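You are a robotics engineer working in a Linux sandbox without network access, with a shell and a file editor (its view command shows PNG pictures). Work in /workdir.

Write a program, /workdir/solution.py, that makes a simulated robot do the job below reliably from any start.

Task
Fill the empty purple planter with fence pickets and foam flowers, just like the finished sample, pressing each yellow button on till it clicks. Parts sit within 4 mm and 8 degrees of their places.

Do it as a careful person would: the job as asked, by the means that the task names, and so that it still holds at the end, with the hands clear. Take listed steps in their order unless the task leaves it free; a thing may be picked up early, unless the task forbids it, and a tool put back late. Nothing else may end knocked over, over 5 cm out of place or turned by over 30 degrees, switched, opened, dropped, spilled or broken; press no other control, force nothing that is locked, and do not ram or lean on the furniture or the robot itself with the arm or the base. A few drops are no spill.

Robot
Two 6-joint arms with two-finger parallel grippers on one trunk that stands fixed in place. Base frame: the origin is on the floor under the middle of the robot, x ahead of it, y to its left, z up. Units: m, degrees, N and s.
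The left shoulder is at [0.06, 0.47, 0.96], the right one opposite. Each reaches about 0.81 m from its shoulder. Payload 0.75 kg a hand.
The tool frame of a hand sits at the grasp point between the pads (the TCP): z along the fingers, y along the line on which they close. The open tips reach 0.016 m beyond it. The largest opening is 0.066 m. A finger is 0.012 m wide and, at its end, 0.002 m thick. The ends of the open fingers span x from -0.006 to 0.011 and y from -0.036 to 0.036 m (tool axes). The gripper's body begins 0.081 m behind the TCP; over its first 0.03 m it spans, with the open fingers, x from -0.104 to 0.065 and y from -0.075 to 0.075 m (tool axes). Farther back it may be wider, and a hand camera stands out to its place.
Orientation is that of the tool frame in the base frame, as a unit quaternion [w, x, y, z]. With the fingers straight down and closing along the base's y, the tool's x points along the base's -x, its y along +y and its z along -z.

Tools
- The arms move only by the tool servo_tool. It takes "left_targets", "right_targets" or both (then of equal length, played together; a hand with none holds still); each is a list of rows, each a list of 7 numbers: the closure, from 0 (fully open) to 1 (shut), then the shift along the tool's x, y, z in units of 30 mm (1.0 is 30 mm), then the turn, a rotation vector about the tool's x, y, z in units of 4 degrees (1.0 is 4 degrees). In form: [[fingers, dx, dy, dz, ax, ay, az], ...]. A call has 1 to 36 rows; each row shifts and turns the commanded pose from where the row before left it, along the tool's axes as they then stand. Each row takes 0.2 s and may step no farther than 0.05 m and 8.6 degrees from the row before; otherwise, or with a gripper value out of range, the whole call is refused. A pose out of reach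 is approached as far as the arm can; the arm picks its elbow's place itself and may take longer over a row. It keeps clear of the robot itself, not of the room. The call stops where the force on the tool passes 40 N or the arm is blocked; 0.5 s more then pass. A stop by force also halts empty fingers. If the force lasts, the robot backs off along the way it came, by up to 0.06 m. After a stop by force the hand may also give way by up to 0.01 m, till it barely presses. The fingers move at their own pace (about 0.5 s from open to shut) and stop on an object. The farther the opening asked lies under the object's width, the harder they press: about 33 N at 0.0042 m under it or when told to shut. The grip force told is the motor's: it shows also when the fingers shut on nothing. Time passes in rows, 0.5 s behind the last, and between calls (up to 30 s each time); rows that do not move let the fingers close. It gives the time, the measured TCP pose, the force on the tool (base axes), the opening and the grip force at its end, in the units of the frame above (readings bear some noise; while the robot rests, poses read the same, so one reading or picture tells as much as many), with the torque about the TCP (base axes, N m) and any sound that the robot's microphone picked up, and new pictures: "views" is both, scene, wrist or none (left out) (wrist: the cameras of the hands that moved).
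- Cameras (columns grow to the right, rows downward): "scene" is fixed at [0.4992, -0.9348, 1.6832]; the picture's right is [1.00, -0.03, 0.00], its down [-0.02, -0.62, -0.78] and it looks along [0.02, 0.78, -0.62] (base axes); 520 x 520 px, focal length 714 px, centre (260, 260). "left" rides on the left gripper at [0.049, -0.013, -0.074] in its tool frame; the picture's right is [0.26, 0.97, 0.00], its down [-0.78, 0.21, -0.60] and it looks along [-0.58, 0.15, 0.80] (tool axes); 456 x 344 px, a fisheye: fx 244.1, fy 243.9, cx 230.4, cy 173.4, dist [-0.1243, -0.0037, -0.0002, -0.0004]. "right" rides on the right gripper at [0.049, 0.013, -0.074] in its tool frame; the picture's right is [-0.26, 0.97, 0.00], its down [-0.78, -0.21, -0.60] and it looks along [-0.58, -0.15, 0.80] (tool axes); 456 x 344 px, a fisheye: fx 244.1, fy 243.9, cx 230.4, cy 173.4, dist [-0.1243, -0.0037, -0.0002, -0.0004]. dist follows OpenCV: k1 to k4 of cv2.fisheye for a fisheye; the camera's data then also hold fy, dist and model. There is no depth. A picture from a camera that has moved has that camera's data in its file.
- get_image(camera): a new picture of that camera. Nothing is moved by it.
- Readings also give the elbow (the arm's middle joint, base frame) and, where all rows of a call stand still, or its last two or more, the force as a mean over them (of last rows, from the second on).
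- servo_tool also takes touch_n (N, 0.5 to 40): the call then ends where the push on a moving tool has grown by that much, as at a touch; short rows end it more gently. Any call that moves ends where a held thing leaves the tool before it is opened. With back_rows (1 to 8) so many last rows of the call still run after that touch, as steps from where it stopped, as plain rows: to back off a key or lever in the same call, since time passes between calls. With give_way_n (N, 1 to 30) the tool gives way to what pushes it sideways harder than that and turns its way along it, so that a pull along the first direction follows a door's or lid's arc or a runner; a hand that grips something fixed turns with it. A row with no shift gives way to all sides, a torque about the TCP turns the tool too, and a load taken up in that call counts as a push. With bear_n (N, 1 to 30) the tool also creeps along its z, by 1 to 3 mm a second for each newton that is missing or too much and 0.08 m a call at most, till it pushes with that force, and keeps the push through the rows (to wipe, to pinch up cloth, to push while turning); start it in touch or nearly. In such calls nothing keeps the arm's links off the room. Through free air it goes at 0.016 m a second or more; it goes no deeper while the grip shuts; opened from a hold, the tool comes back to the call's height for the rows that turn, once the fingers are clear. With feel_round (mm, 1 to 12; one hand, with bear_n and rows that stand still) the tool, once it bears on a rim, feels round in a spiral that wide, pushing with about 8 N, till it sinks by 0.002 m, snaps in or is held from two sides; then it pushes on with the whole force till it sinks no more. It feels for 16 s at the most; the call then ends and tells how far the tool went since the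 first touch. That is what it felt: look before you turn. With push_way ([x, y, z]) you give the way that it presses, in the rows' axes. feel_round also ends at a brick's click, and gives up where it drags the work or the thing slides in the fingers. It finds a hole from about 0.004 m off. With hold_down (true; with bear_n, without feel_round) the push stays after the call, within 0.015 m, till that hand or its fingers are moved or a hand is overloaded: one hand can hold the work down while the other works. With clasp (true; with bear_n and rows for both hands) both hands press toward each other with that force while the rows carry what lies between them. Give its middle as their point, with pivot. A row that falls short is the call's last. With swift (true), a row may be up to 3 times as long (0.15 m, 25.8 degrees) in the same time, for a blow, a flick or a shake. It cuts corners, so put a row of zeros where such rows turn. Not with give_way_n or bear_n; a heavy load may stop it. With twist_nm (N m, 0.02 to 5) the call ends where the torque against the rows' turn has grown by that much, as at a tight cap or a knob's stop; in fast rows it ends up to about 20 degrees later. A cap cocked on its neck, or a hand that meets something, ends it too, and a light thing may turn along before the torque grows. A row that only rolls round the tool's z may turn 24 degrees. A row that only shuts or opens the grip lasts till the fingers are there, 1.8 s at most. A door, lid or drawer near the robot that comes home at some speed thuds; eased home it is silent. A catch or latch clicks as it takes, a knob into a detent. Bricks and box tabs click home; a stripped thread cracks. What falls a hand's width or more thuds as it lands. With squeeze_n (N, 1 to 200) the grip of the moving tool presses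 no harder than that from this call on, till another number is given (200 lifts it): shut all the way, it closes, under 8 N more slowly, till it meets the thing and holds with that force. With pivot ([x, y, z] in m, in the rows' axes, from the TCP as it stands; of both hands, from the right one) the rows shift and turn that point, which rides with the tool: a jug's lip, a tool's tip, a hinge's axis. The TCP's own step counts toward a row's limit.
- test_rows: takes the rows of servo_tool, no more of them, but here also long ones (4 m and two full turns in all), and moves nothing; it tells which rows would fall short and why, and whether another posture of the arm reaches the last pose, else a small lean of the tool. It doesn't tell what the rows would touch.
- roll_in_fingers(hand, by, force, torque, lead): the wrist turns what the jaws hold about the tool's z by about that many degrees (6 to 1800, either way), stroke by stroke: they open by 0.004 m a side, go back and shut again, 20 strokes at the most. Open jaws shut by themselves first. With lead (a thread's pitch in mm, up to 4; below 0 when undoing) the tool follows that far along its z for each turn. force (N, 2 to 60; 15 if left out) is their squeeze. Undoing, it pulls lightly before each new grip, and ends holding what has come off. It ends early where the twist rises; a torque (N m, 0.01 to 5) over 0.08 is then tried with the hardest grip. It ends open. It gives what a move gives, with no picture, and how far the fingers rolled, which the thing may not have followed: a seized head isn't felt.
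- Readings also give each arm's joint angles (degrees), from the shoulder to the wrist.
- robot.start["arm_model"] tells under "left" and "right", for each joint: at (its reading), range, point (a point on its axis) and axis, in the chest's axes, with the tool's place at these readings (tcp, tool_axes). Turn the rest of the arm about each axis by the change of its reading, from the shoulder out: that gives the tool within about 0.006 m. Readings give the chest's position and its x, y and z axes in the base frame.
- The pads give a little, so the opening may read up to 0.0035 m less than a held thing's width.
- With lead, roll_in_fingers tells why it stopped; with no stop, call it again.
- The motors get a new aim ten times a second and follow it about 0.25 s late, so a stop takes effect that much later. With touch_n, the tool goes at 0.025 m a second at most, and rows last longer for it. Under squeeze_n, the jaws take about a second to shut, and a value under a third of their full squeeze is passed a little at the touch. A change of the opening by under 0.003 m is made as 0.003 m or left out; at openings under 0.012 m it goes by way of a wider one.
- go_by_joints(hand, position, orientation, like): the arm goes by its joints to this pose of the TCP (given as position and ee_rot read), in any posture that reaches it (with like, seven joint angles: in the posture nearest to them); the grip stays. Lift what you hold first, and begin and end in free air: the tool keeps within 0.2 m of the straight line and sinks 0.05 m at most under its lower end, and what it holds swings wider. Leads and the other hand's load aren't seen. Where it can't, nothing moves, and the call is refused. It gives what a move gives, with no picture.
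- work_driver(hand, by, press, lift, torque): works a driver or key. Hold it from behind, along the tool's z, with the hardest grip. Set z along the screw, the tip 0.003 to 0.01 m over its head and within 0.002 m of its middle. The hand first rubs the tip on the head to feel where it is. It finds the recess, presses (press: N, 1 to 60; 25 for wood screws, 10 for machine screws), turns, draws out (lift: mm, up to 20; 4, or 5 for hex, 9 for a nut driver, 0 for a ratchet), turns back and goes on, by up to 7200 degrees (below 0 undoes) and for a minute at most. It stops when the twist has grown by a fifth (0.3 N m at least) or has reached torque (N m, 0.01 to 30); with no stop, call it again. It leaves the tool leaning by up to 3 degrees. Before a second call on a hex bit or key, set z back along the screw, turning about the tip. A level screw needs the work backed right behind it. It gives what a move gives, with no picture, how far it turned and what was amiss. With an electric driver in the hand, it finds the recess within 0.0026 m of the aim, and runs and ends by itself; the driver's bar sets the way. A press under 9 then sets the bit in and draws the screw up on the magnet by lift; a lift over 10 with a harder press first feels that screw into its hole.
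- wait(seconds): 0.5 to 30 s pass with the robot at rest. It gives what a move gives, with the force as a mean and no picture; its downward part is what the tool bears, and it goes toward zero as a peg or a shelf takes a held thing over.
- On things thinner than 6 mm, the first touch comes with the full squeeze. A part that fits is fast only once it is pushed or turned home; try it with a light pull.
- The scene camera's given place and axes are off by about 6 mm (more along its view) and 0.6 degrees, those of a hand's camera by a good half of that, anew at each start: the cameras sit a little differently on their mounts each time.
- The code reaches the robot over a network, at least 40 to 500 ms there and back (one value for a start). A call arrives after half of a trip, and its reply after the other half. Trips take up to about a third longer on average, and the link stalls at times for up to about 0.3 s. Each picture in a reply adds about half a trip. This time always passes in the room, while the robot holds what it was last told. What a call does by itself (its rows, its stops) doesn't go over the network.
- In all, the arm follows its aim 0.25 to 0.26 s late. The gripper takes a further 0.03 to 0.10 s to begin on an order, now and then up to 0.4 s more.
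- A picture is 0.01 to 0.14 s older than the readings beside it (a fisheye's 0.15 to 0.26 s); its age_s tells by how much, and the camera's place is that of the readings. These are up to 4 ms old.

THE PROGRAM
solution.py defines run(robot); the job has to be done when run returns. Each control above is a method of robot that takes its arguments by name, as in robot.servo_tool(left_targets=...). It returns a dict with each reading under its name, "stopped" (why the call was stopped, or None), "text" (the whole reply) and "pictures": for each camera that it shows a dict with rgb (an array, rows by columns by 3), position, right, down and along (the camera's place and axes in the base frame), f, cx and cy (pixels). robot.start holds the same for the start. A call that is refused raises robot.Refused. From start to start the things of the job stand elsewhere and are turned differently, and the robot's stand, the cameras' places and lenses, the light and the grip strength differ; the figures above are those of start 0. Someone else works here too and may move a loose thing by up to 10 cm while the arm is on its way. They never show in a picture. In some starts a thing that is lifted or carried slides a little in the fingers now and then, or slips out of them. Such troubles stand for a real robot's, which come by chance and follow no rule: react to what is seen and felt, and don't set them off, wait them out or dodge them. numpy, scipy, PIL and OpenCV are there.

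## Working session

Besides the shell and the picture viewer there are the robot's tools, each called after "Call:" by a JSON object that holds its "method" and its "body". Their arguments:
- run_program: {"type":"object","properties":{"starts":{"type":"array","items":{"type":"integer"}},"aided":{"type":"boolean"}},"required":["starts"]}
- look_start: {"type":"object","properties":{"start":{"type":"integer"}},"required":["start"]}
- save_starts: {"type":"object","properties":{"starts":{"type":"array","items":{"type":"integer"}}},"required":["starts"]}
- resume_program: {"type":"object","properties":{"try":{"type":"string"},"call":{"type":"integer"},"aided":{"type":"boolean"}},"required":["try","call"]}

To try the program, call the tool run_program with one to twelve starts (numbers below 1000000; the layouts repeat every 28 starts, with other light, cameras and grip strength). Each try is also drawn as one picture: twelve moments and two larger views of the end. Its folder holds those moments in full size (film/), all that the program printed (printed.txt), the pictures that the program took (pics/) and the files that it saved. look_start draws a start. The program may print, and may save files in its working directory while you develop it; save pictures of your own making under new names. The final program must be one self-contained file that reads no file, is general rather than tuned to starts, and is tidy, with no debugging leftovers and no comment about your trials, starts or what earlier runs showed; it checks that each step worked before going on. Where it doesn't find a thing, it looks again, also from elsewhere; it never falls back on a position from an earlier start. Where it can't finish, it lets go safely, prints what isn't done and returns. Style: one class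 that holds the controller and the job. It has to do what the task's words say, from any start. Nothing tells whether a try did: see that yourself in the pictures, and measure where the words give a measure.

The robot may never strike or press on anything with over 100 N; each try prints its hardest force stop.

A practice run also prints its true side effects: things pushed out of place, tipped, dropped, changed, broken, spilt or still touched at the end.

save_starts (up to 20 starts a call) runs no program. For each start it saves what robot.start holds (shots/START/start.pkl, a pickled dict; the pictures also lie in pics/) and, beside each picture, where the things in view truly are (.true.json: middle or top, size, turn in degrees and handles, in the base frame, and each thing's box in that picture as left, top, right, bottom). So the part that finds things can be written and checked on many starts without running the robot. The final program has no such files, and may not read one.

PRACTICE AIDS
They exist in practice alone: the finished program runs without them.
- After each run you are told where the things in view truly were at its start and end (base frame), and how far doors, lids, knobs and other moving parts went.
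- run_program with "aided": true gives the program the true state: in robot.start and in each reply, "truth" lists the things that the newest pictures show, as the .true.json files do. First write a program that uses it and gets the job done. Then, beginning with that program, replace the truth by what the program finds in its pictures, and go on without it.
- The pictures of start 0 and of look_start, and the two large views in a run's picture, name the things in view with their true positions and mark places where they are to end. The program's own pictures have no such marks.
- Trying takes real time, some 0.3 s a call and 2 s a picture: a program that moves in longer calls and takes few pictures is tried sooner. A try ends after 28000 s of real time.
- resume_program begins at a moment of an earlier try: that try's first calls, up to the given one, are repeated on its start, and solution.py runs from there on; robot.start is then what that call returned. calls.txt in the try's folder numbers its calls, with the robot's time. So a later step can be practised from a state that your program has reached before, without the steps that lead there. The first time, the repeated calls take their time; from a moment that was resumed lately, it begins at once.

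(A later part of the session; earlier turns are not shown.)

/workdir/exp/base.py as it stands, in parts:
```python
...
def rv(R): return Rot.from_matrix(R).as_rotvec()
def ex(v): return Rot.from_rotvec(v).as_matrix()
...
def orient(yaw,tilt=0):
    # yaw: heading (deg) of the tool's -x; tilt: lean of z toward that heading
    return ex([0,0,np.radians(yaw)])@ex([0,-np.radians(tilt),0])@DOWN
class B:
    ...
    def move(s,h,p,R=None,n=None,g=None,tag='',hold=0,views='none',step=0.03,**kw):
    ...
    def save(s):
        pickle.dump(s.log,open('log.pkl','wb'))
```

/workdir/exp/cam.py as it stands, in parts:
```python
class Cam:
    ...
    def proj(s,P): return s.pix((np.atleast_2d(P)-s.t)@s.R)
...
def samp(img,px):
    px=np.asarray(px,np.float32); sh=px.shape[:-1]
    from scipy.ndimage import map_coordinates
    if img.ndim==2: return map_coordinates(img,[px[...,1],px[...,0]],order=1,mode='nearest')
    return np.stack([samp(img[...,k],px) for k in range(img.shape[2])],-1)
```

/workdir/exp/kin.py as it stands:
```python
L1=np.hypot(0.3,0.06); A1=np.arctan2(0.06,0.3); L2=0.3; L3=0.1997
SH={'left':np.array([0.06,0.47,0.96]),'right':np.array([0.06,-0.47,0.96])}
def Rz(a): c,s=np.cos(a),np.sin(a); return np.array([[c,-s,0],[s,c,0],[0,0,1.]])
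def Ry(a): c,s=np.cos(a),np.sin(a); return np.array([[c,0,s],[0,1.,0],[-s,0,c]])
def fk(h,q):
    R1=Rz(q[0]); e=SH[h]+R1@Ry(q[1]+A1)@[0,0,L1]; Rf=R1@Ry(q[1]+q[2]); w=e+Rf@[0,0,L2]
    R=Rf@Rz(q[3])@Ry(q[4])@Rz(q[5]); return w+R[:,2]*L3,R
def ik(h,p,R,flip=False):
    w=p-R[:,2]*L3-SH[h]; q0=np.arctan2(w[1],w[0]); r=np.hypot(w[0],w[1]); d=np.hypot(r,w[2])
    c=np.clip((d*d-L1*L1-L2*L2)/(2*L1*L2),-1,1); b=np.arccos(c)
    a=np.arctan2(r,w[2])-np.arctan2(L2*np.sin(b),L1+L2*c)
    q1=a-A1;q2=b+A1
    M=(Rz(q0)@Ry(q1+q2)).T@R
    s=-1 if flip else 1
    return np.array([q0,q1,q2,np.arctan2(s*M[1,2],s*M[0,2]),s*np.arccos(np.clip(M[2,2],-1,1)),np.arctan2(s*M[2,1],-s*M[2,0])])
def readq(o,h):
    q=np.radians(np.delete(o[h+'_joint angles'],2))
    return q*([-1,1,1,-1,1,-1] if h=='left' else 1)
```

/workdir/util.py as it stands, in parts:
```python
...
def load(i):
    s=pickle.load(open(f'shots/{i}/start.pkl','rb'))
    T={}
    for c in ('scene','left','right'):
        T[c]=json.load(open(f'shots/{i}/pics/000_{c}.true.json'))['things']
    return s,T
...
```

View /workdir/v/a.png

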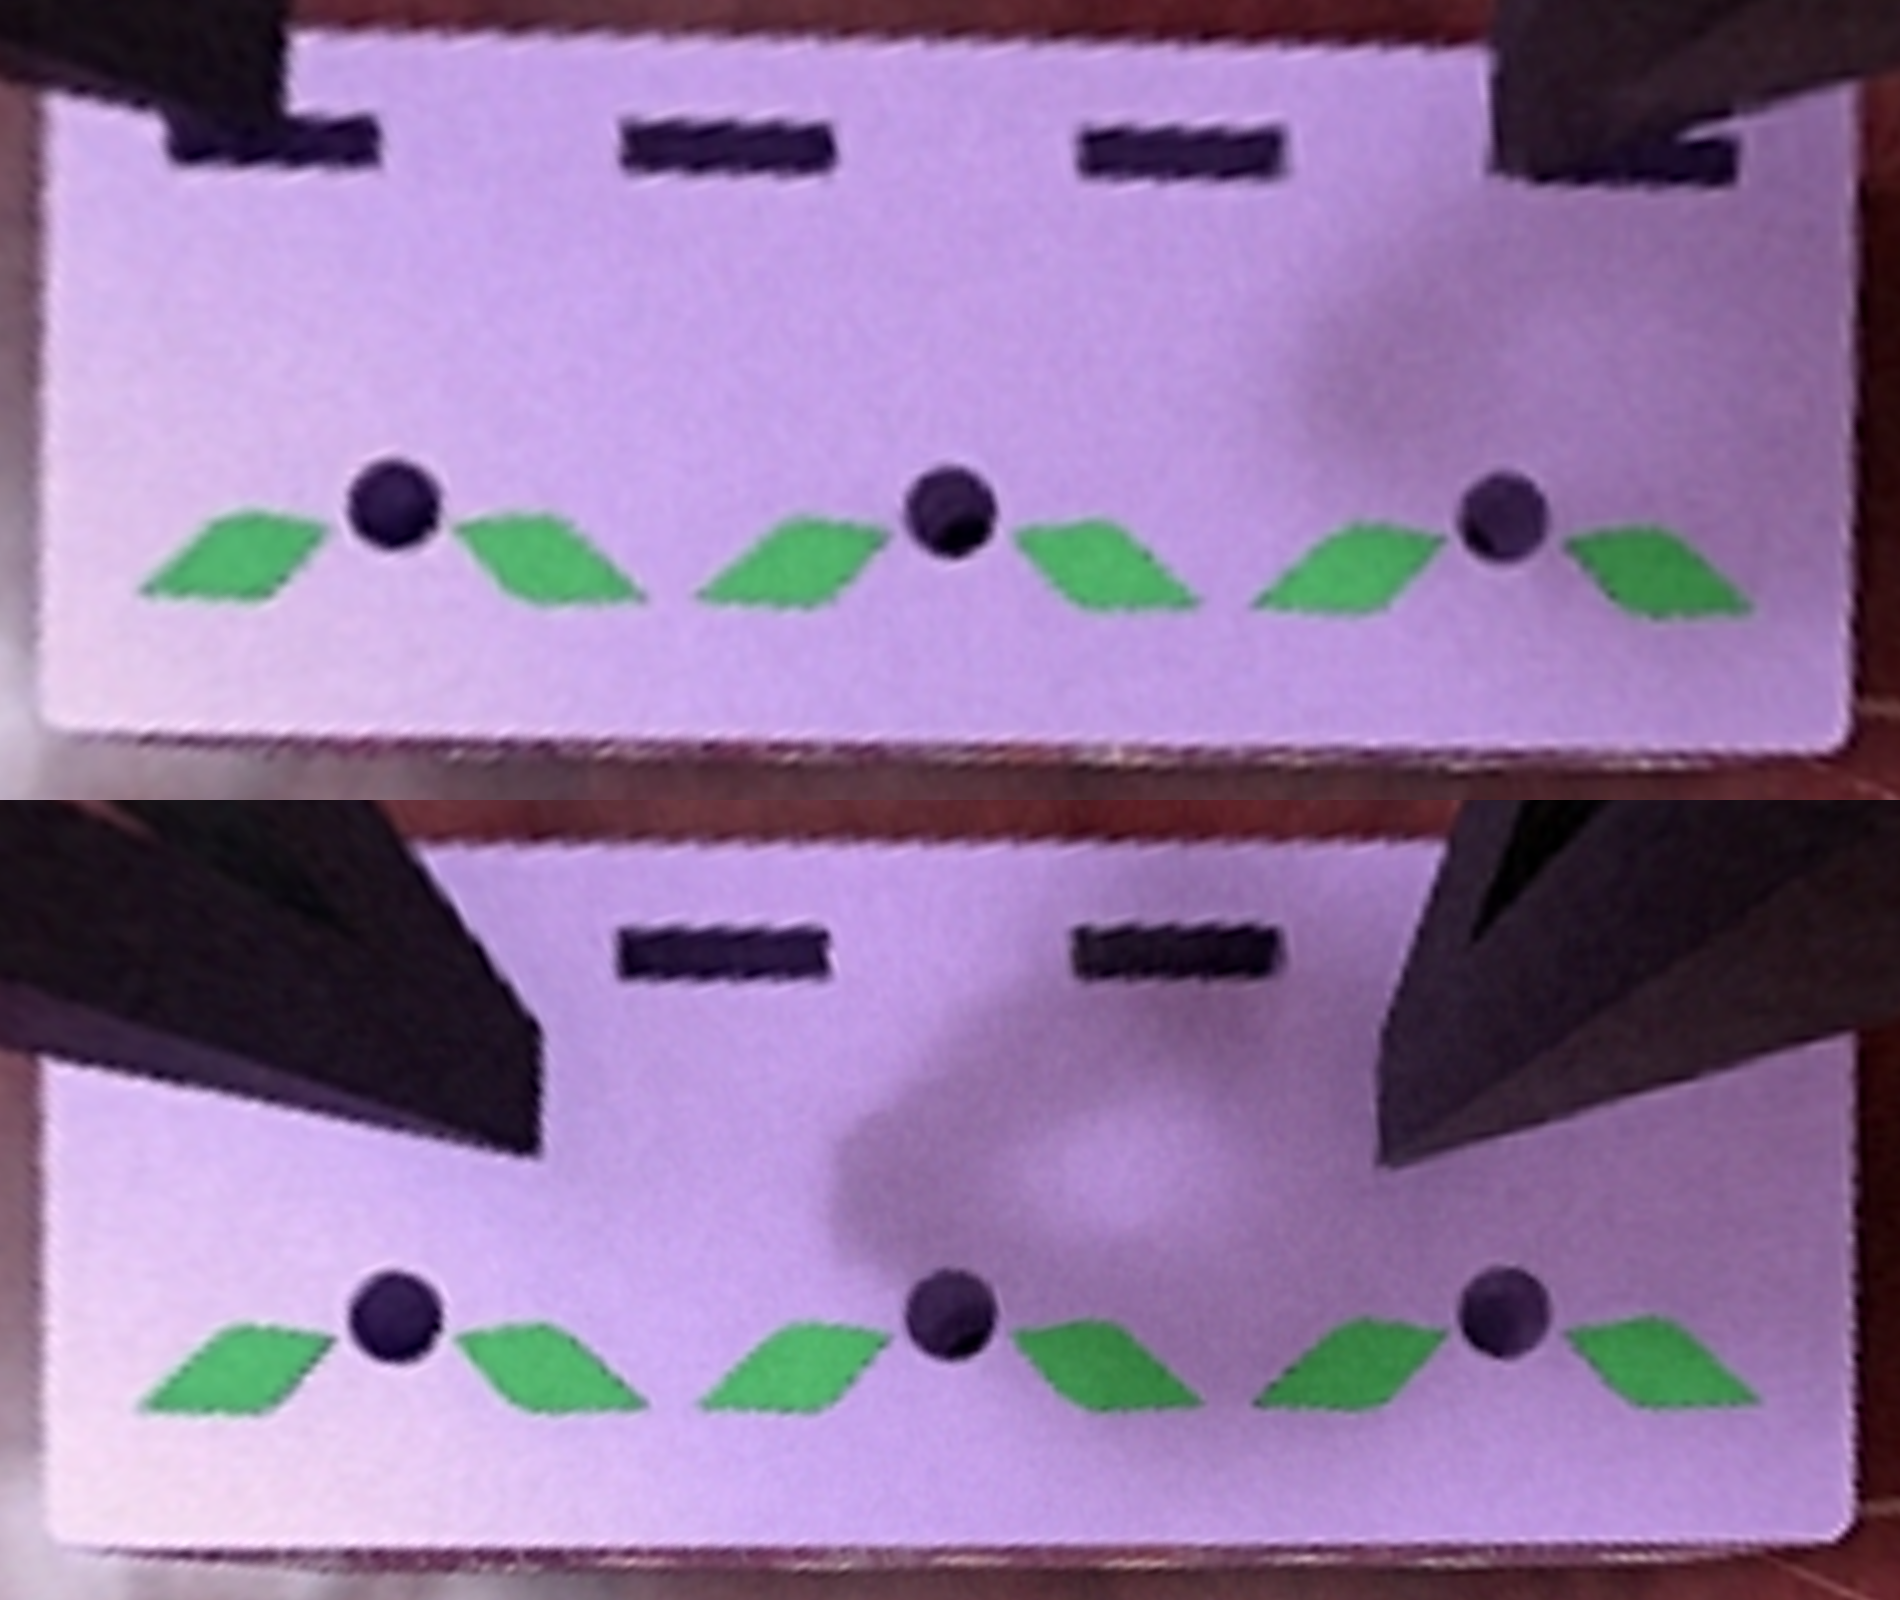

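```bash
cd /workdir; cat > exp/e2.py <<'EOF'
def run(robot):
    b=B(robot)
    T=robot.start['truth']
    P=[t for t in T if t['name']=='doll planter'][0]
    pl=np.array(P['centre']);pl[2]=0.796
    rng=np.random.default_rng(1)
    b.move('right',[0.3,-0.35,1.0],orient(0),tag='park')
    h='left'
    n=0
    while n<26:
        yaw=rng.uniform(-100,20);t=rng.uniform(0,35)
        R=orient(yaw,t)
        hgt=rng.uniform(0.05,0.14)
        back=R[:,0].copy();back[2]=0;back/=np.linalg.norm(back)
        p=pl+[0,0,hgt]+back*(0.01+hgt*np.tan(np.radians(t*0.7)))+np.r_[rng.uniform(-.02,.02,2),0]
        q=ik(h,p,R)
        if np.linalg.norm(fk(h,q)[0]-p)>1e-4 or q[2]<np.radians(30): continue
        n+=1
        b.move(h,p,R,tag='cal',hold=2,views='wrist',g=0.3)
    # single joint staircases
    R=orient(-45,20);p=pl+[-0.02,0.02,0.07]
    b.move(h,p,R,tag='home',hold=2,views='wrist')
    q0=ik(h,p,R)
    for j,amp in ((0,1.),(1,2.4),(2,1.6),(3,1.6),(4,1.6),(5,1.6)):
        for k,f in enumerate([.25,.5,.75,1,.75,.5,.25,0,-.25,-.5,-.75,-1,-.75,-.5,-.25,0]):
            q=q0.copy();q[j]+=np.radians(amp*f)
            b.move(h,*fk(h,q),tag='stair%d'%j,views='wrist' if k%4==3 else 'none')
    b.save()
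EOF
cat exp/base.py exp/kin.py exp/e2.py > solution.py
```

```text
(no output)
```

Call:
{"method": "run_program", "body": {"starts": [12,21], "aided": true}}

```text
start 12: the program ran to its end; ended at 150 s after 124 calls; force stops 0; side effects: none; picture: runs/005_start12/film.png
truly, at the start (base frame, m): doll planter middle [0.437, 0.104, 0.778], turned -90.0 degrees; short fence picket middle [0.474, -0.144, 0.816], turned -82.0 degrees; tall fence picket middle [0.479, -0.189, 0.828], turned -82.0 degrees; tall fence picket middle [0.461, -0.055, 0.828], turned -82.0 degrees; short fence picket middle [0.468, -0.1, 0.816], turned -82.0 degrees; medium flower stem middle [0.433, -0.127, 0.81], turned -82.0 degrees; foam blossom middle [0.342, 0.163, 0.764], turned 1.0 degrees; tall flower stem middle [0.44, -0.182, 0.823], turned -82.0 degrees; foam blossom middle [0.361, 0.091, 0.764], turned -2.0 degrees; short flower stem middle [0.425, -0.073, 0.799], turned -82.0 degrees; foam blossom middle [0.265, 0.152, 0.764], turned 97.0 degrees; flower button middle [0.306, -0.015, 0.766], turned -144.0 degrees; flower button middle [0.309, 0.083, 0.766], turned -98.0 degrees; flower button middle [0.351, -0.113, 0.766], turned 90.0 degrees; stick holder middle [0.454, -0.124, 0.771], turned -82.0 degrees; sample planter middle [0.419, 0.396, 0.829], turned -73.0 degrees
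truly, at the end (base frame, m): doll planter middle [0.437, 0.104, 0.778], turned -90.0 degrees; short fence picket middle [0.474, -0.144, 0.816], turned -82.0 degrees; tall fence picket middle [0.479, -0.189, 0.828], turned -82.0 degrees; tall fence picket middle [0.461, -0.055, 0.828], turned -82.0 degrees; short fence picket middle [0.468, -0.1, 0.816], turned -82.0 degrees; medium flower stem middle [0.433, -0.127, 0.81], turned -82.0 degrees; foam blossom middle [0.342, 0.163, 0.764], turned 1.0 degrees; tall flower stem middle [0.44, -0.182, 0.823], turned -82.0 degrees; foam blossom middle [0.361, 0.091, 0.764], turned -2.0 degrees; short flower stem middle [0.425, -0.073, 0.799], turned -82.0 degrees; foam blossom middle [0.265, 0.152, 0.764], turned 97.0 degrees; flower button middle [0.306, -0.015, 0.766], turned -144.0 degrees; flower button middle [0.309, 0.083, 0.766], turned -98.0 degrees; flower button middle [0.351, -0.113, 0.766], turned 90.0 degrees; glue dish middle [0.57, 0.105, 0.771], turned -90.0 degrees; punch catch drawer middle [0.572, 0.235, 0.769], slid to 0.0 (shut 0.0, open 0.062)
truly, parts that move: punch lever turns from 0 (shut) to 20 (open) degrees: -0 at the start, -0 to -0 on the way, -0 at the end; punch catch drawer slides from 0 (shut) to 62 (open) mm: 0 at the start, 0 to 0 on the way, 0 at the end; punch ram slides from 0 (shut) to 22 (open) mm: 22 at the start, 22 to 22 on the way, 22 at the end
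61 
stair4 left t 128.5 err mm [-0.8 -0.1  1.3] deg [0.27 0.09 0.38] F [-1.4, 0.8, 1.6] open 0.0461 
stair4 left t 129.5 err mm [-1.3  0.2  0.8] deg [0.36 0.21 0.38] F [-3.1, 3.1, 2.5] open 0.0461 
stair4 left t 130.3 err mm [-0.4 -0.4  1.2] deg [ 0.03 -0.01  0.43] F [1.6, -2.3, 2.3] open 0.0461 
stair4 left t 131.2 err mm [-1.   0.1  0.8] deg [0.27 0.18 0.43] F [-1.1, 1.6, 1.9] open 0.0461 
stair4 left t 132.1 err mm [-0.2 -0.5  1.4] deg [-0.04 -0.04  0.37] F [2.0, -2.6, 2.7] open 0.0461 
stair4 left t 133.0 err mm [ 0.8 -1.4  1.7] deg [-0.31 -0.33  0.38] F [3.0, -3.0, 1.9] open 0.0461 
stair4 left t 133.9 err mm [ 0.9 -1.9  1.7] deg [-0.4  -0.46  0.38] F [-0.2, -0.8, 1.9] open 0.0461 
stair4 left t 134.8 err mm [ 1.  -1.8  1.8] deg [-0.33 -0.5   0.44] F [1.5, -0.3, 1.3] open 0.0461 
stair4 left t 135.7 err mm [ 0.9 -1.7  1.3] deg [-0.37 -0.52  0.44] F [-0.2, 1.1, 0.4] open 0.0461 
stair5 left t 136.7 err mm [-0.7 -0.7  0.7] deg [ 0.03 -0.02  0.4 ] F [-5.2, 4.3, 0.5] open 0.0461 
stair5 left t 137.5 err mm [-0.9 -1.   0.8] deg [-0.11  0.05  0.25] F [-6.3, 4.5, -0.2] open 0.0461 
stair5 left t 138.4 err mm [-1.  -1.2  0.8] deg [-0.15  0.08  0.13] F [-2.9, 1.5, 1.0] open 0.0461 
stair5 left t 139.3 err mm [-1.  -1.1  0.8] deg [-0.22  0.17  0.4 ] F [-1.8, 0.7, 1.3] open 0.0461 
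stair5 left t 140.2 err mm [-0.9 -1.1  0.8] deg [-0.13  0.07  0.02] F [-5.0, 4.5, 0.1] open 0.0461 
stair5 left t 141.1 err mm [-0.6 -0.8  0.8] deg [-0.05  0.15  0.14] F [-5.4, 6.1, -0.3] open 0.0461 
stair5 left t 141.9 err mm [-0.2 -0.6  0.9] deg [ 0.04 -0.05  0.25] F [-4.4, 4.8, -0.2] open 0.0461 
stair5 left t 142.8 err mm [ 0.  -0.3  1. ] deg [ 0.17 -0.11  0.5 ] F [-4.8, 6.8, -0.9] open 0.0461 
stair5 left t 143.7 err mm [-0.9 -1.7  1.2] deg [-0.11  0.07  0.05] F [-5.8, 5.4, -0.1] open 0.0461 
stair5 left t 144.6 err mm [-0.6 -1.5  1.2] deg [-0.05  0.03  0.07] F [-4.9, 4.6, 0.2] open 0.0461 
stair5 left t 145.5 err mm [-0.1 -1.2  1.2] deg [-0.   -0.03  0.05] F [-5.8, 5.1, -0.3] open 0.0461 
stair5 left t 146.3 err mm [ 0.2 -0.9  1.1] deg [ 0.13 -0.12  0.15] F [-1.1, 0.6, 1.1] open 0.0461 
stair5 left t 147.3 err mm [ 0.2 -0.9  1.1] deg [ 0.04 -0.02  0.53] F [-0.5, 1.9, 0.1] open 0.0461 
stair5 left t 148.1 err mm [-0.1 -1.2  1. ] deg [0.01 0.03 0.44] F [-1.1, 0.2, 0.7] open 0.0461 
stair5 left t 149.0 err mm [-0.4 -1.4  1. ] deg [-0.12  0.09  0.19] F [-1.9, 0.6, 0.4] open 0.0461 
stair5 left t 149.9 err mm [-0.6 -1.6  0.9] deg [-0.16  0.12  0.07] F [-1.9, -0.7, 0.5] open 0.0461

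start 21: the program ran to its end; ended at 159 s after 124 calls; force stops 0; side effects: none; picture: runs/005_start21/film.png
truly, at the start (base frame, m): doll planter middle [0.433, 0.089, 0.778], turned -87.0 degrees; short fence picket middle [0.466, -0.148, 0.816], turned -96.0 degrees; tall fence picket middle [0.46, -0.192, 0.828], turned -96.0 degrees; tall fence picket middle [0.474, -0.058, 0.828], turned -96.0 degrees; short fence picket middle [0.47, -0.103, 0.816], turned -96.0 degrees; medium flower stem middle [0.429, -0.121, 0.81], turned -96.0 degrees; foam blossom middle [0.293, -0.054, 0.764], turned 168.0 degrees; tall flower stem middle [0.424, -0.176, 0.823], turned -96.0 degrees; foam blossom middle [0.318, 0.331, 0.764], turned -165.0 degrees; short flower stem middle [0.435, -0.067, 0.799], turned -96.0 degrees; foam blossom middle [0.297, 0.242, 0.764], turned 45.0 degrees; flower button middle [0.361, -0.051, 0.766], turned 18.0 degrees; flower button middle [0.347, 0.161, 0.766], turned 148.0 degrees; flower button middle [0.346, -0.106, 0.766], turned 35.0 degrees; stick holder middle [0.451, -0.124, 0.771], turned -96.0 degrees; sample planter middle [0.457, 0.316, 0.829], turned -95.0 degrees
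truly, at the end (base frame, m): doll planter middle [0.484, 0.103, 0.778], turned -81.0 degrees; short fence picket middle [0.466, -0.148, 0.816], turned -96.0 degrees; tall fence picket middle [0.46, -0.192, 0.828], turned -96.0 degrees; tall fence picket middle [0.474, -0.058, 0.828], turned -96.0 degrees; short fence picket middle [0.47, -0.103, 0.816], turned -96.0 degrees; medium flower stem middle [0.429, -0.121, 0.81], turned -96.0 degrees; foam blossom middle [0.293, -0.054, 0.764], turned 168.0 degrees; tall flower stem middle [0.424, -0.176, 0.823], turned -96.0 degrees; foam blossom middle [0.318, 0.331, 0.764], turned -165.0 degrees; short flower stem middle [0.435, -0.067, 0.799], turned -96.0 degrees; foam blossom middle [0.297, 0.242, 0.764], turned 45.0 degrees; flower button middle [0.361, -0.051, 0.766], turned 18.0 degrees; flower button middle [0.347, 0.161, 0.766], turned 148.0 degrees; flower button middle [0.346, -0.106, 0.766], turned 35.0 degrees; glue dish middle [0.57, 0.105, 0.771], turned -90.0 degrees; right desk drawer middle [0.421, 0.096, 0.649], slid to 0.0 (shut 0.0, open 0.32)
truly, parts that move: punch lever turns from 0 (shut) to 20 (open) degrees: -0 at the start, -0 to -0 on the way, -0 at the end; punch catch drawer slides from 0 (shut) to 62 (open) mm: 0 at the start, 0 to 0 on the way, 0 at the end; punch ram slides from 0 (shut) to 22 (open) mm: 22 at the start, 22 to 22 on the way, 22 at the end; right desk drawer slides from 0 (shut) to 320 (open) mm: 0 at the start, 0 to 0 on the way, 0 at the end
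.4] open 0.0461 
stair4 left t 135.8 err mm [-0.5  0.9  0.4] deg [ 0.25 -0.03  0.29] F [-1.8, 1.2, 1.8] open 0.0461 
stair4 left t 136.8 err mm [-1.3  1.5  0. ] deg [0.39 0.19 0.28] F [-5.7, 6.5, 0.9] open 0.0461 
stair4 left t 137.7 err mm [-1.   0.7  0.1] deg [0.16 0.17 0.32] F [-3.0, 2.0, 1.5] open 0.0461 
stair4 left t 138.6 err mm [0.8 0.1 0.6] deg [-0.02 -0.38  0.28] F [3.4, -1.3, 2.9] open 0.0461 
stair4 left t 139.6 err mm [0.2 0.6 0.2] deg [ 0.12 -0.16  0.27] F [-0.7, 1.1, 1.2] open 0.0461 
stair4 left t 140.6 err mm [ 1.2 -0.6  0.7] deg [-0.21 -0.54  0.28] F [-1.4, 1.8, 0.3] open 0.0461 
stair4 left t 141.5 err mm [ 1.  -0.5  0.7] deg [-0.25 -0.53  0.31] F [0.1, 0.5, -0.7] open 0.0461 
stair4 left t 142.4 err mm [ 0.9 -0.3  0.8] deg [-0.09 -0.37  0.24] F [-3.7, 2.8, 0.0] open 0.0461 
stair4 left t 143.4 err mm [ 0.4 -0.   0.6] deg [ 0.01 -0.31  0.25] F [-4.5, 5.0, 0.0] open 0.0461 
stair5 left t 144.4 err mm [ 0.  -0.5  0.4] deg [-0.13 -0.22  0.15] F [-0.9, 1.6, -0.2] open 0.0461 
stair5 left t 145.3 err mm [ 0.3 -0.1  0.3] deg [-0.07 -0.21  0.18] F [-1.2, 1.4, 0.7] open 0.0461 
stair5 left t 146.3 err mm [ 0.3 -0.   0.3] deg [-0.09 -0.15  0.68] F [0.5, 0.6, 1.8] open 0.0461 
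stair5 left t 147.3 err mm [0.4 0.4 0.2] deg [ 0.08 -0.21  0.59] F [-4.7, 5.3, -0.1] open 0.0461 
stair5 left t 148.3 err mm [0.2 0.1 0.2] deg [ 0.09 -0.27  0.09] F [-5.3, 5.8, 0.1] open 0.0461 
stair5 left t 149.2 err mm [0.2 0.5 0.2] deg [ 0.18 -0.19  0.21] F [-6.2, 7.2, -0.6] open 0.0461 
stair5 left t 150.3 err mm [ 1.  -0.5  0.7] deg [-0.11 -0.47  0.18] F [2.0, -4.3, 2.7] open 0.0461 
stair5 left t 151.2 err mm [ 1.  -0.4  0.6] deg [-0.06 -0.53  0.16] F [-1.3, 2.0, 1.5] open 0.0461 
stair5 left t 152.2 err mm [ 1.  -0.3  0.5] deg [ 0.02 -0.62 -0.11] F [-0.5, 0.8, 0.4] open 0.0461 
stair5 left t 153.2 err mm [ 0.5 -0.9  0.4] deg [-0.2  -0.44 -0.19] F [-1.0, 0.9, 0.6] open 0.0461 
stair5 left t 154.1 err mm [ 0.5 -0.8  0.3] deg [-0.08 -0.26 -0.08] F [-1.7, 1.6, 1.1] open 0.0461 
stair5 left t 155.0 err mm [ 0.5 -0.8  0.3] deg [-0.14 -0.25  0.03] F [-1.0, 1.1, 0.7] open 0.0461 
stair5 left t 156.0 err mm [ 0.5 -0.7  0.2] deg [-0.24 -0.15  0.4 ] F [-1.6, 2.1, 0.3] open 0.0461 
stair5 left t 157.0 err mm [ 0.9 -0.5  0.3] deg [-0.12 -0.29  0.47] F [-0.8, -0.9, 1.7] open 0.0461 
stair5 left t 157.9 err mm [ 0.4 -1.   0.2] deg [-0.27 -0.21  0.32] F [-2.1, 0.9, -0.4] open 0.0461 
stair5 left t 158.8 err mm [ 0.7 -0.6  0.2] deg [-0.23 -0.19  0.46] F [-1.4, 0.4, 1.0] open 0.0461
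```

```bash
cd /workdir; cat > exp/fit.py <<'EOF'
from scipy.ndimage import gaussian_filter1d
def outline(poly,step,z=0.):
    """samples (points, outward normals) along a counter-clockwise polygon"""
    poly=np.array(poly,float);P=[];N=[]
    for a,b in zip(poly,np.roll(poly,-1,0)):
        L=np.linalg.norm(b-a);n=max(1,int(round(L/step)));d=(b-a)/L
        for f in (np.arange(n)+.5)/n: P.append([*(a+f*(b-a)),z]);N.append([d[1],-d[0],0])
    return np.array(P),np.array(N)
def circle(c,r,n):
    a=np.arange(n)*2*np.pi/n;N=np.c_[np.cos(a),np.sin(a),0*a]
    return np.array(c)+r*N,N
def rect(cx,cy,w,h): return [(cx-w/2,cy-h/2),(cx+w/2,cy-h/2),(cx+w/2,cy+h/2),(cx-w/2,cy+h/2)]
LEAF=np.array([(6.5,-13.6),(14.3,-21.3),(25.0,-20.8),(16.8,-12.7)])*1e-3
def planter_model():
    P=[];N=[];K=[];G=[]
    def add(pn,k): P.append(pn[0]);N.append(pn[1]);K.extend([k]*len(pn[0]));G.extend([len(P)]*len(pn[0]))
    for x in(-.055,0,.055):
        add(circle([x,-.012,0],.0046,12),0)
        add(outline(LEAF+[x,0],.0025),1); add(outline((LEAF*[-1,1])[::-1]+[x,0],.0025),1)
    for x in(-.0675,-.0225,.0225,.0675): add(outline(rect(x,.024,.0212,.0052),.003),2)
    p,n=outline(rect(0,0,.18,.07),.004);ok=(abs(p[:,0])<.086)|(abs(p[:,1])<.031)
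    add((p[ok],-n[ok]),3)
    return np.vstack(P),np.vstack(N),np.array(K),np.array(G)
def find_edges(cam,img,P,N,reach):
    """rising edge of img along N; returns pixel, unit normal, offset, strength"""
    u=cam.proj(P);T=np.cross([0,0,1.],N) if True else None
    t=cam.proj(P+T*1e-4)-u;t/=np.linalg.norm(t,axis=1)[:,None]
    n=np.c_[t[:,1],-t[:,0]];n*=np.sign(np.sum(n*(cam.proj(P+N*1e-4)-u),1))[:,None]
    s=np.arange(-reach-2,reach+2.01,.5)
    px=u[:,None,None]+s[None,:,None,None]*n[:,None,None]+np.array([-1,0,1.])[None,None,:,None]*t[:,None,None]
    pr=samp(img,px).mean(2)
    g=gaussian_filter1d(pr,1.5,axis=1,order=1,mode='nearest')
    k=np.argmax(g[:,4:-4]*np.exp(-.5*(s[4:-4]/(reach*1.5))**2),1)+4;i=np.arange(len(k))
    a,b,c=g[i,k-1],g[i,k],g[i,k+1]
    d=s[k]+.5*np.clip(.5*(a-c)/np.minimum(a-2*b+c,-1e-9),-1,1)
    ok=(b>=a)&(b>=c)&(u[:,0]>3)&(u[:,1]>3)&(u[:,0]<img.shape[1]-4)&(u[:,1]<img.shape[0]-4)
    e=u+d[:,None]*n
    return e,n,b*ok
def fit_planter(cam,Ro,to,reaches=(6,4,2.5,2),model=None):
    P,N,K,G=model or planter_model();P=P@Ro.T+to;N=N@Ro.T
    im=cam.rgb.astype(np.float32)
    for reach in reaches:
        e,n,w=find_edges(cam,im[...,2],P,N,reach)
        lo=samp(im,e-2*n);hi=samp(im,e+2*n)
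        ok=(w>4)&(hi[:,2]>hi[:,1]*1.1)&(hi[:,2]>70)&(hi[:,2]>.9*hi[:,0])
        ok&=np.where(K==1,lo[:,1]>lo[:,0]*1.1,True)
        for it in range(6):
            Q=(P-cam.t)@cam.R;u=cam.pix(Q);r=np.sum((e-u)*n,1)
            J=np.zeros((len(P),6));c=P.mean(0)
            for a in range(3):
                d=np.zeros(3);d[a]=1e-5
                J[:,a]=np.sum((cam.proj(P-np.cross(d,P-cam.t))-u)*n,1)/1e-5
                J[:,3+a]=np.sum((cam.proj(P-d)-u)*n,1)/1e-5
            sc=max(.6,reach/2.5*.7**it);W=ok*np.clip(1-(r/(2.5*sc))**2,0,1)**2
            H=J.T@(J*W[:,None])
            x=np.linalg.solve(H+np.diag([100.]*3+[1e4]*3),J.T@(W*r))
            cam.R=ex(x[:3])@cam.R;cam.t=cam.t+x[3:]
    return r,W,np.linalg.inv(H+1e-9*np.eye(6))*(np.sum(W*r*r)/max(W.sum(),1))
def coarse_planter(cam,Ro,to):
    """turn the camera so that the model leaves land on green blobs"""
    im=cam.rgb.astype(np.float32)
    lav=((im[...,2]>im[...,1]*1.15)&(im[...,2]>100)&(im[...,2]>im[...,0])).astype(np.float32)
    grn=((im[...,1]>im[...,0]*1.25)&(im[...,1]>im[...,2]*1.2)&(im[...,1]>70)).astype(np.float32)
    grn=cv2.GaussianBlur(grn,(0,0),2);lav=cv2.GaussianBlur(lav,(0,0),2)
    Lc=np.array([[x+s*.0157,-.017,0] for x in(-.055,0,.055) for s in(-1,1)])@Ro.T+to
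    Bg=np.array([[x,y,0] for x in np.linspace(-.083,.083,9) for y in(-.029,0,.012)])@Ro.T+to
    best=(-1,)
    R0=cam.R.copy()
    for c in np.radians(np.arange(-6,6.1,2)):
      for a in np.radians(np.arange(-8,8.1,.7)):
        for b in np.radians(np.arange(-8,8.1,.7)):
            cam.R=R0@ex([a,b,c]);u=np.round(cam.proj(np.vstack([Lc,Bg]))).astype(int)
            x=np.clip(u[:,0],0,455);y=np.clip(u[:,1],0,343)
            s=grn[y[:6],x[:6]].sum()+lav[y[6:],x[6:]].sum()*.15
            if s>best[0]:best=(s,cam.R)
    cam.R=best[1];return best[0]
EOF
cat > an3.py <<'EOF'
for f in('base','kin','cam','fit'): exec(open(f'exp/{f}.py').read())
import sys
np.set_printoptions(precision=2)
for run in ('005_start12','005_start21'):
    log=pickle.load(open(f'runs/{run}/log.pkl','rb'))
    out=[];prev=None;M=planter_model();acc=[]
    for o in log[2:]:
        if 'left' not in (o.get('pictures') or {}): continue
        T=[t for t in o['truth'] if t['name']=='doll planter'][0]
        Ro=Rz(np.radians(T['yaw']));to=np.r_[T['centre'][:2],.796]
        c=Cam(o['pictures']['left']);R0,t0=c.R.copy(),c.t.copy()
        coarse_planter(c,Ro,to)
        r,W,S=fit_planter(c,Ro,to,(8,6,4,2.5,2,2),M)
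        acc.append(np.where(W>.2,r*np.linalg.norm(c.t-to)/244*1000,np.nan))
        p=np.array(o['left_position']);pt=c.t+c.R@R0.T@(p-t0)
        out.append(dict(o=o,R=c.R,t=c.t,R0=R0,t0=t0,S=S,n=W.sum(),Ro=Ro,to=to))
        print(o['tag'],o['t'],to[:2]*1000,int(W.sum()),'rms %.2f'%np.sqrt((W*r*r).sum()/W.sum()),'rot',np.degrees(rv(c.R@R0.T)),'tcp',(pt-p)*1000,'sd',np.degrees(np.sqrt(np.diag(S)[:3])).max().round(2)) if len(out)<12 else 0
    pickle.dump(out,open(f'v/{run}.pkl','wb'))
    m=np.nanmean(acc,0)
    for g in (1,2,3,4,10,11,14): print(g,m[M[3]==g])
EOF
python3 an3.py 2>&1 | grep -v -i warn
```

```text
  m=np.nanmean(acc,0)
cal 5.1 [437. 104.] 246 rms 0.28 rot [-0.46 -1.36 -1.18] tcp [-0.24 -6.18  5.12] sd 0.06
cal 6.6 [437. 104.] 245 rms 0.25 rot [-0.64 -1.68 -1.07] tcp [-0.34 -6.17  3.97] sd 0.06
cal 9.0 [437. 104.] 259 rms 0.26 rot [-0.55 -0.45 -1.73] tcp [ 1.79 -5.71  2.43] sd 0.06
cal 11.3 [437. 104.] 239 rms 0.25 rot [-1.1  -1.08 -1.6 ] tcp [-0.72 -7.56  1.13] sd 0.09
cal 13.7 [437. 104.] 247 rms 0.25 rot [-0.75 -0.65 -1.75] tcp [ 2.46 -6.45  1.43] sd 0.08
cal 15.2 [437. 104.] 186 rms 0.33 rot [-0.57 -0.51 -1.61] tcp [ 1.93 -6.14  2.  ] sd 0.08
cal 17.4 [437. 104.] 240 rms 0.25 rot [-1.02 -0.92 -1.71] tcp [ 0.06 -7.5   1.1 ] sd 0.12
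cal 19.9 [437. 104.] 201 rms 0.27 rot [-0.96 -0.11 -1.83] tcp [ 3.89 -4.35  1.12] sd 0.14
cal 22.4 [437. 104.] 241 rms 0.31 rot [-0.39 -0.6  -1.52] tcp [ 0.4  -6.22  3.38] sd 0.07
cal 24.2 [437. 104.] 253 rms 0.28 rot [-0.84 -1.1  -1.49] tcp [ 0.34 -6.41  2.79] sd 0.1
cal 26.1 [437. 104.] 251 rms 0.29 rot [-0.44 -0.61 -1.59] tcp [ 0.55 -6.12  3.13] sd 0.06
1 [-0.25 -0.18 -0.15 -0.18 -0.07 -0.08 -0.13 -0.13 -0.12 -0.14 -0.17 -0.24]
2 [ 0.85  0.85  0.9   0.82  0.37  0.38  0.38  0.55  0.36  0.15  0.06 -0.02 -0.13  0.17  0.4   0.27  0.18]
3 [-0.19 -0.01  0.07  0.17  0.33  0.47  0.4   0.4   0.39  0.88   nan   nan   nan  0.14  0.3   0.4   0.07]
4 [-0.28 -0.22 -0.19 -0.16 -0.2  -0.18 -0.14 -0.14 -0.14 -0.17 -0.22 -0.3 ]
10 [-0.08 -0.06 -0.07 -0.09 -0.06 -0.07 -0.06 -0.21 -0.27 -0.11 -0.07 -0.06 -0.06 -0.06 -0.08 -0.08 -0.04 -0.04]
11 [-0.08 -0.05 -0.06 -0.06 -0.06 -0.05 -0.03 -0.19 -0.33 -0.15 -0.12 -0.11 -0.09 -0.11 -0.1  -0.11 -0.04 -0.11]
14 [ 0.03  0.04  0.04  0.04  0.06  0.05  0.05  0.05  0.05  0.04  0.06  0.05  0.05  0.06  0.05  0.07  0.05  0.05  0.05  0.05  0.05  0.05  0.06  0.04  0.04  0.06  0.04  0.04  0.03  0.02  0.04  0.04  0.03
  0.01  0.01  0.01  0.01  0.01 -0.02 -0.    0.01 -0.07 -0.2   0.03  0.08  0.03  0.05  0.05  0.04 -0.    0.01 -0.01  0.01 -0.01 -0.05 -0.03  0.05 -0.04 -0.03 -0.07 -0.05 -0.04 -0.05 -0.05 -0.05 -0.02
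 -0.03 -0.04 -0.07 -0.06 -0.06 -0.05 -0.04 -0.06 -0.06 -0.05 -0.03 -0.03 -0.03 -0.05 -0.02 -0.02 -0.03 -0.02 -0.03 -0.02 -0.02 -0.   -0.01 -0.    0.   -0.   -0.01 -0.02  0.01  0.   -0.01  0.01 -0.
  0.   -0.   -0.   -0.02 -0.02 -0.01 -0.02 -0.01  0.03  0.03  0.02  0.02  0.04  0.06  0.06  0.07  0.08  0.08  0.09]
cal 5.2 [469.  99.] 15 rms 0.27 rot [-14.22  -3.18   2.94] tcp [14.65 32.88  2.5 ] sd 2.38
cal 6.8 [484. 103.] 224 rms 0.31 rot [-0.54  1.01 -0.07] tcp [10.85  4.27 -1.65] sd 0.07
cal 9.2 [484. 103.] 178 rms 0.33 rot [ 0.01  1.91 -0.27] tcp [ 7.93  8.05 -4.75] sd 0.11
cal 11.7 [484. 103.] 217 rms 0.30 rot [-1.44  2.27 -1.02] tcp [ 6.81  1.63 -2.82] sd 0.09
cal 14.1 [484. 103.] 141 rms 0.33 rot [-1.44  2.3  -1.02] tcp [ 6.39  6.68 -3.45] sd 0.15
cal 15.7 [484. 103.] 130 rms 0.33 rot [-0.31  1.96 -0.33] tcp [ 8.31  8.82 -4.24] sd 0.15
cal 18.0 [484. 103.] 232 rms 0.30 rot [-1.73  2.32 -1.31] tcp [ 6.48  2.4  -2.77] sd 0.11
cal 20.6 [484. 103.] 136 rms 0.32 rot [-2.07  2.49 -1.94] tcp [ 4.79  8.89 -3.16] sd 0.19
cal 23.3 [484. 103.] 196 rms 0.32 rot [0.26 1.32 0.03] tcp [10.27  9.94 -4.06] sd 0.1
cal 25.1 [484. 103.] 231 rms 0.29 rot [-1.05  1.47 -0.81] tcp [ 8.33  4.39 -3.38] sd 0.1
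cal 27.1 [484. 103.] 182 rms 0.33 rot [0.37 1.73 0.1 ] tcp [ 9.73 10.28 -4.07] sd 0.08
1 [-0.49 -0.41 -0.35 -0.4  -0.31 -0.32 -0.39 -0.39 -0.37 -0.39 -0.4  -0.48]
2 [ 0.83  0.85  0.9   0.71  0.25  0.24  0.31  0.49  0.38  0.22  0.09  0.04 -0.09  0.2   0.45  0.35  0.36]
3 [-0.25 -0.08  0.02  0.12  0.11  0.46  0.3   0.3   0.28  0.82  1.04  1.04  1.    0.33  0.36  0.48  0.1 ]
4 [-0.61 -0.51 -0.41 -0.33 -0.22 -0.19 -0.22 -0.21 -0.24 -0.35 -0.56 -0.59]
10 [-0.05 -0.15 -0.14 -0.16 -0.14 -0.14 -0.08 -0.32 -0.32 -0.27 -0.31 -0.34 -0.34 -0.34 -0.35 -0.34 -0.35 -0.28]
11 [-0.1  -0.11 -0.14 -0.06 -0.11 -0.07 -0.03 -0.34 -0.42 -0.21 -0.24 -0.29 -0.27 -0.32 -0.3  -0.3  -0.07 -0.16]
14 [ 0.03  0.06  0.03  0.07  0.06  0.04  0.05  0.04  0.06  0.03  0.04  0.06  0.04  0.06  0.04  0.01  0.    0.03  0.01  0.01  0.    0.   -0.02  0.01  0.    0.   -0.01  0.01  0.03  0.01 -0.01  0.01 -0.01
 -0.02 -0.   -0.02 -0.01 -0.01 -0.02 -0.04 -0.06 -0.08 -0.24  0.01 -0.   -0.01  0.01 -0.   -0.03 -0.03  0.05  0.02  0.04  0.02  0.03  0.01 -0.   -0.01 -0.01 -0.05 -0.07 -0.06 -0.05 -0.04 -0.05 -0.04
 -0.05 -0.13 -0.13 -0.16 -0.16 -0.17 -0.19 -0.19 -0.16  0.01  0.22  0.18  0.22  0.05  0.05 -0.01 -0.08 -0.1  -0.03 -0.06 -0.03 -0.03 -0.05  0.   -0.06 -0.06 -0.09 -0.09 -0.08 -0.05 -0.11 -0.09 -0.1
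 -0.06 -0.07 -0.07 -0.06 -0.05 -0.02  0.03  0.02  0.01  0.01  0.01 -0.01 -0.04 -0.04 -0.04 -0.06 -0.04 -0.04 -0.05]
```

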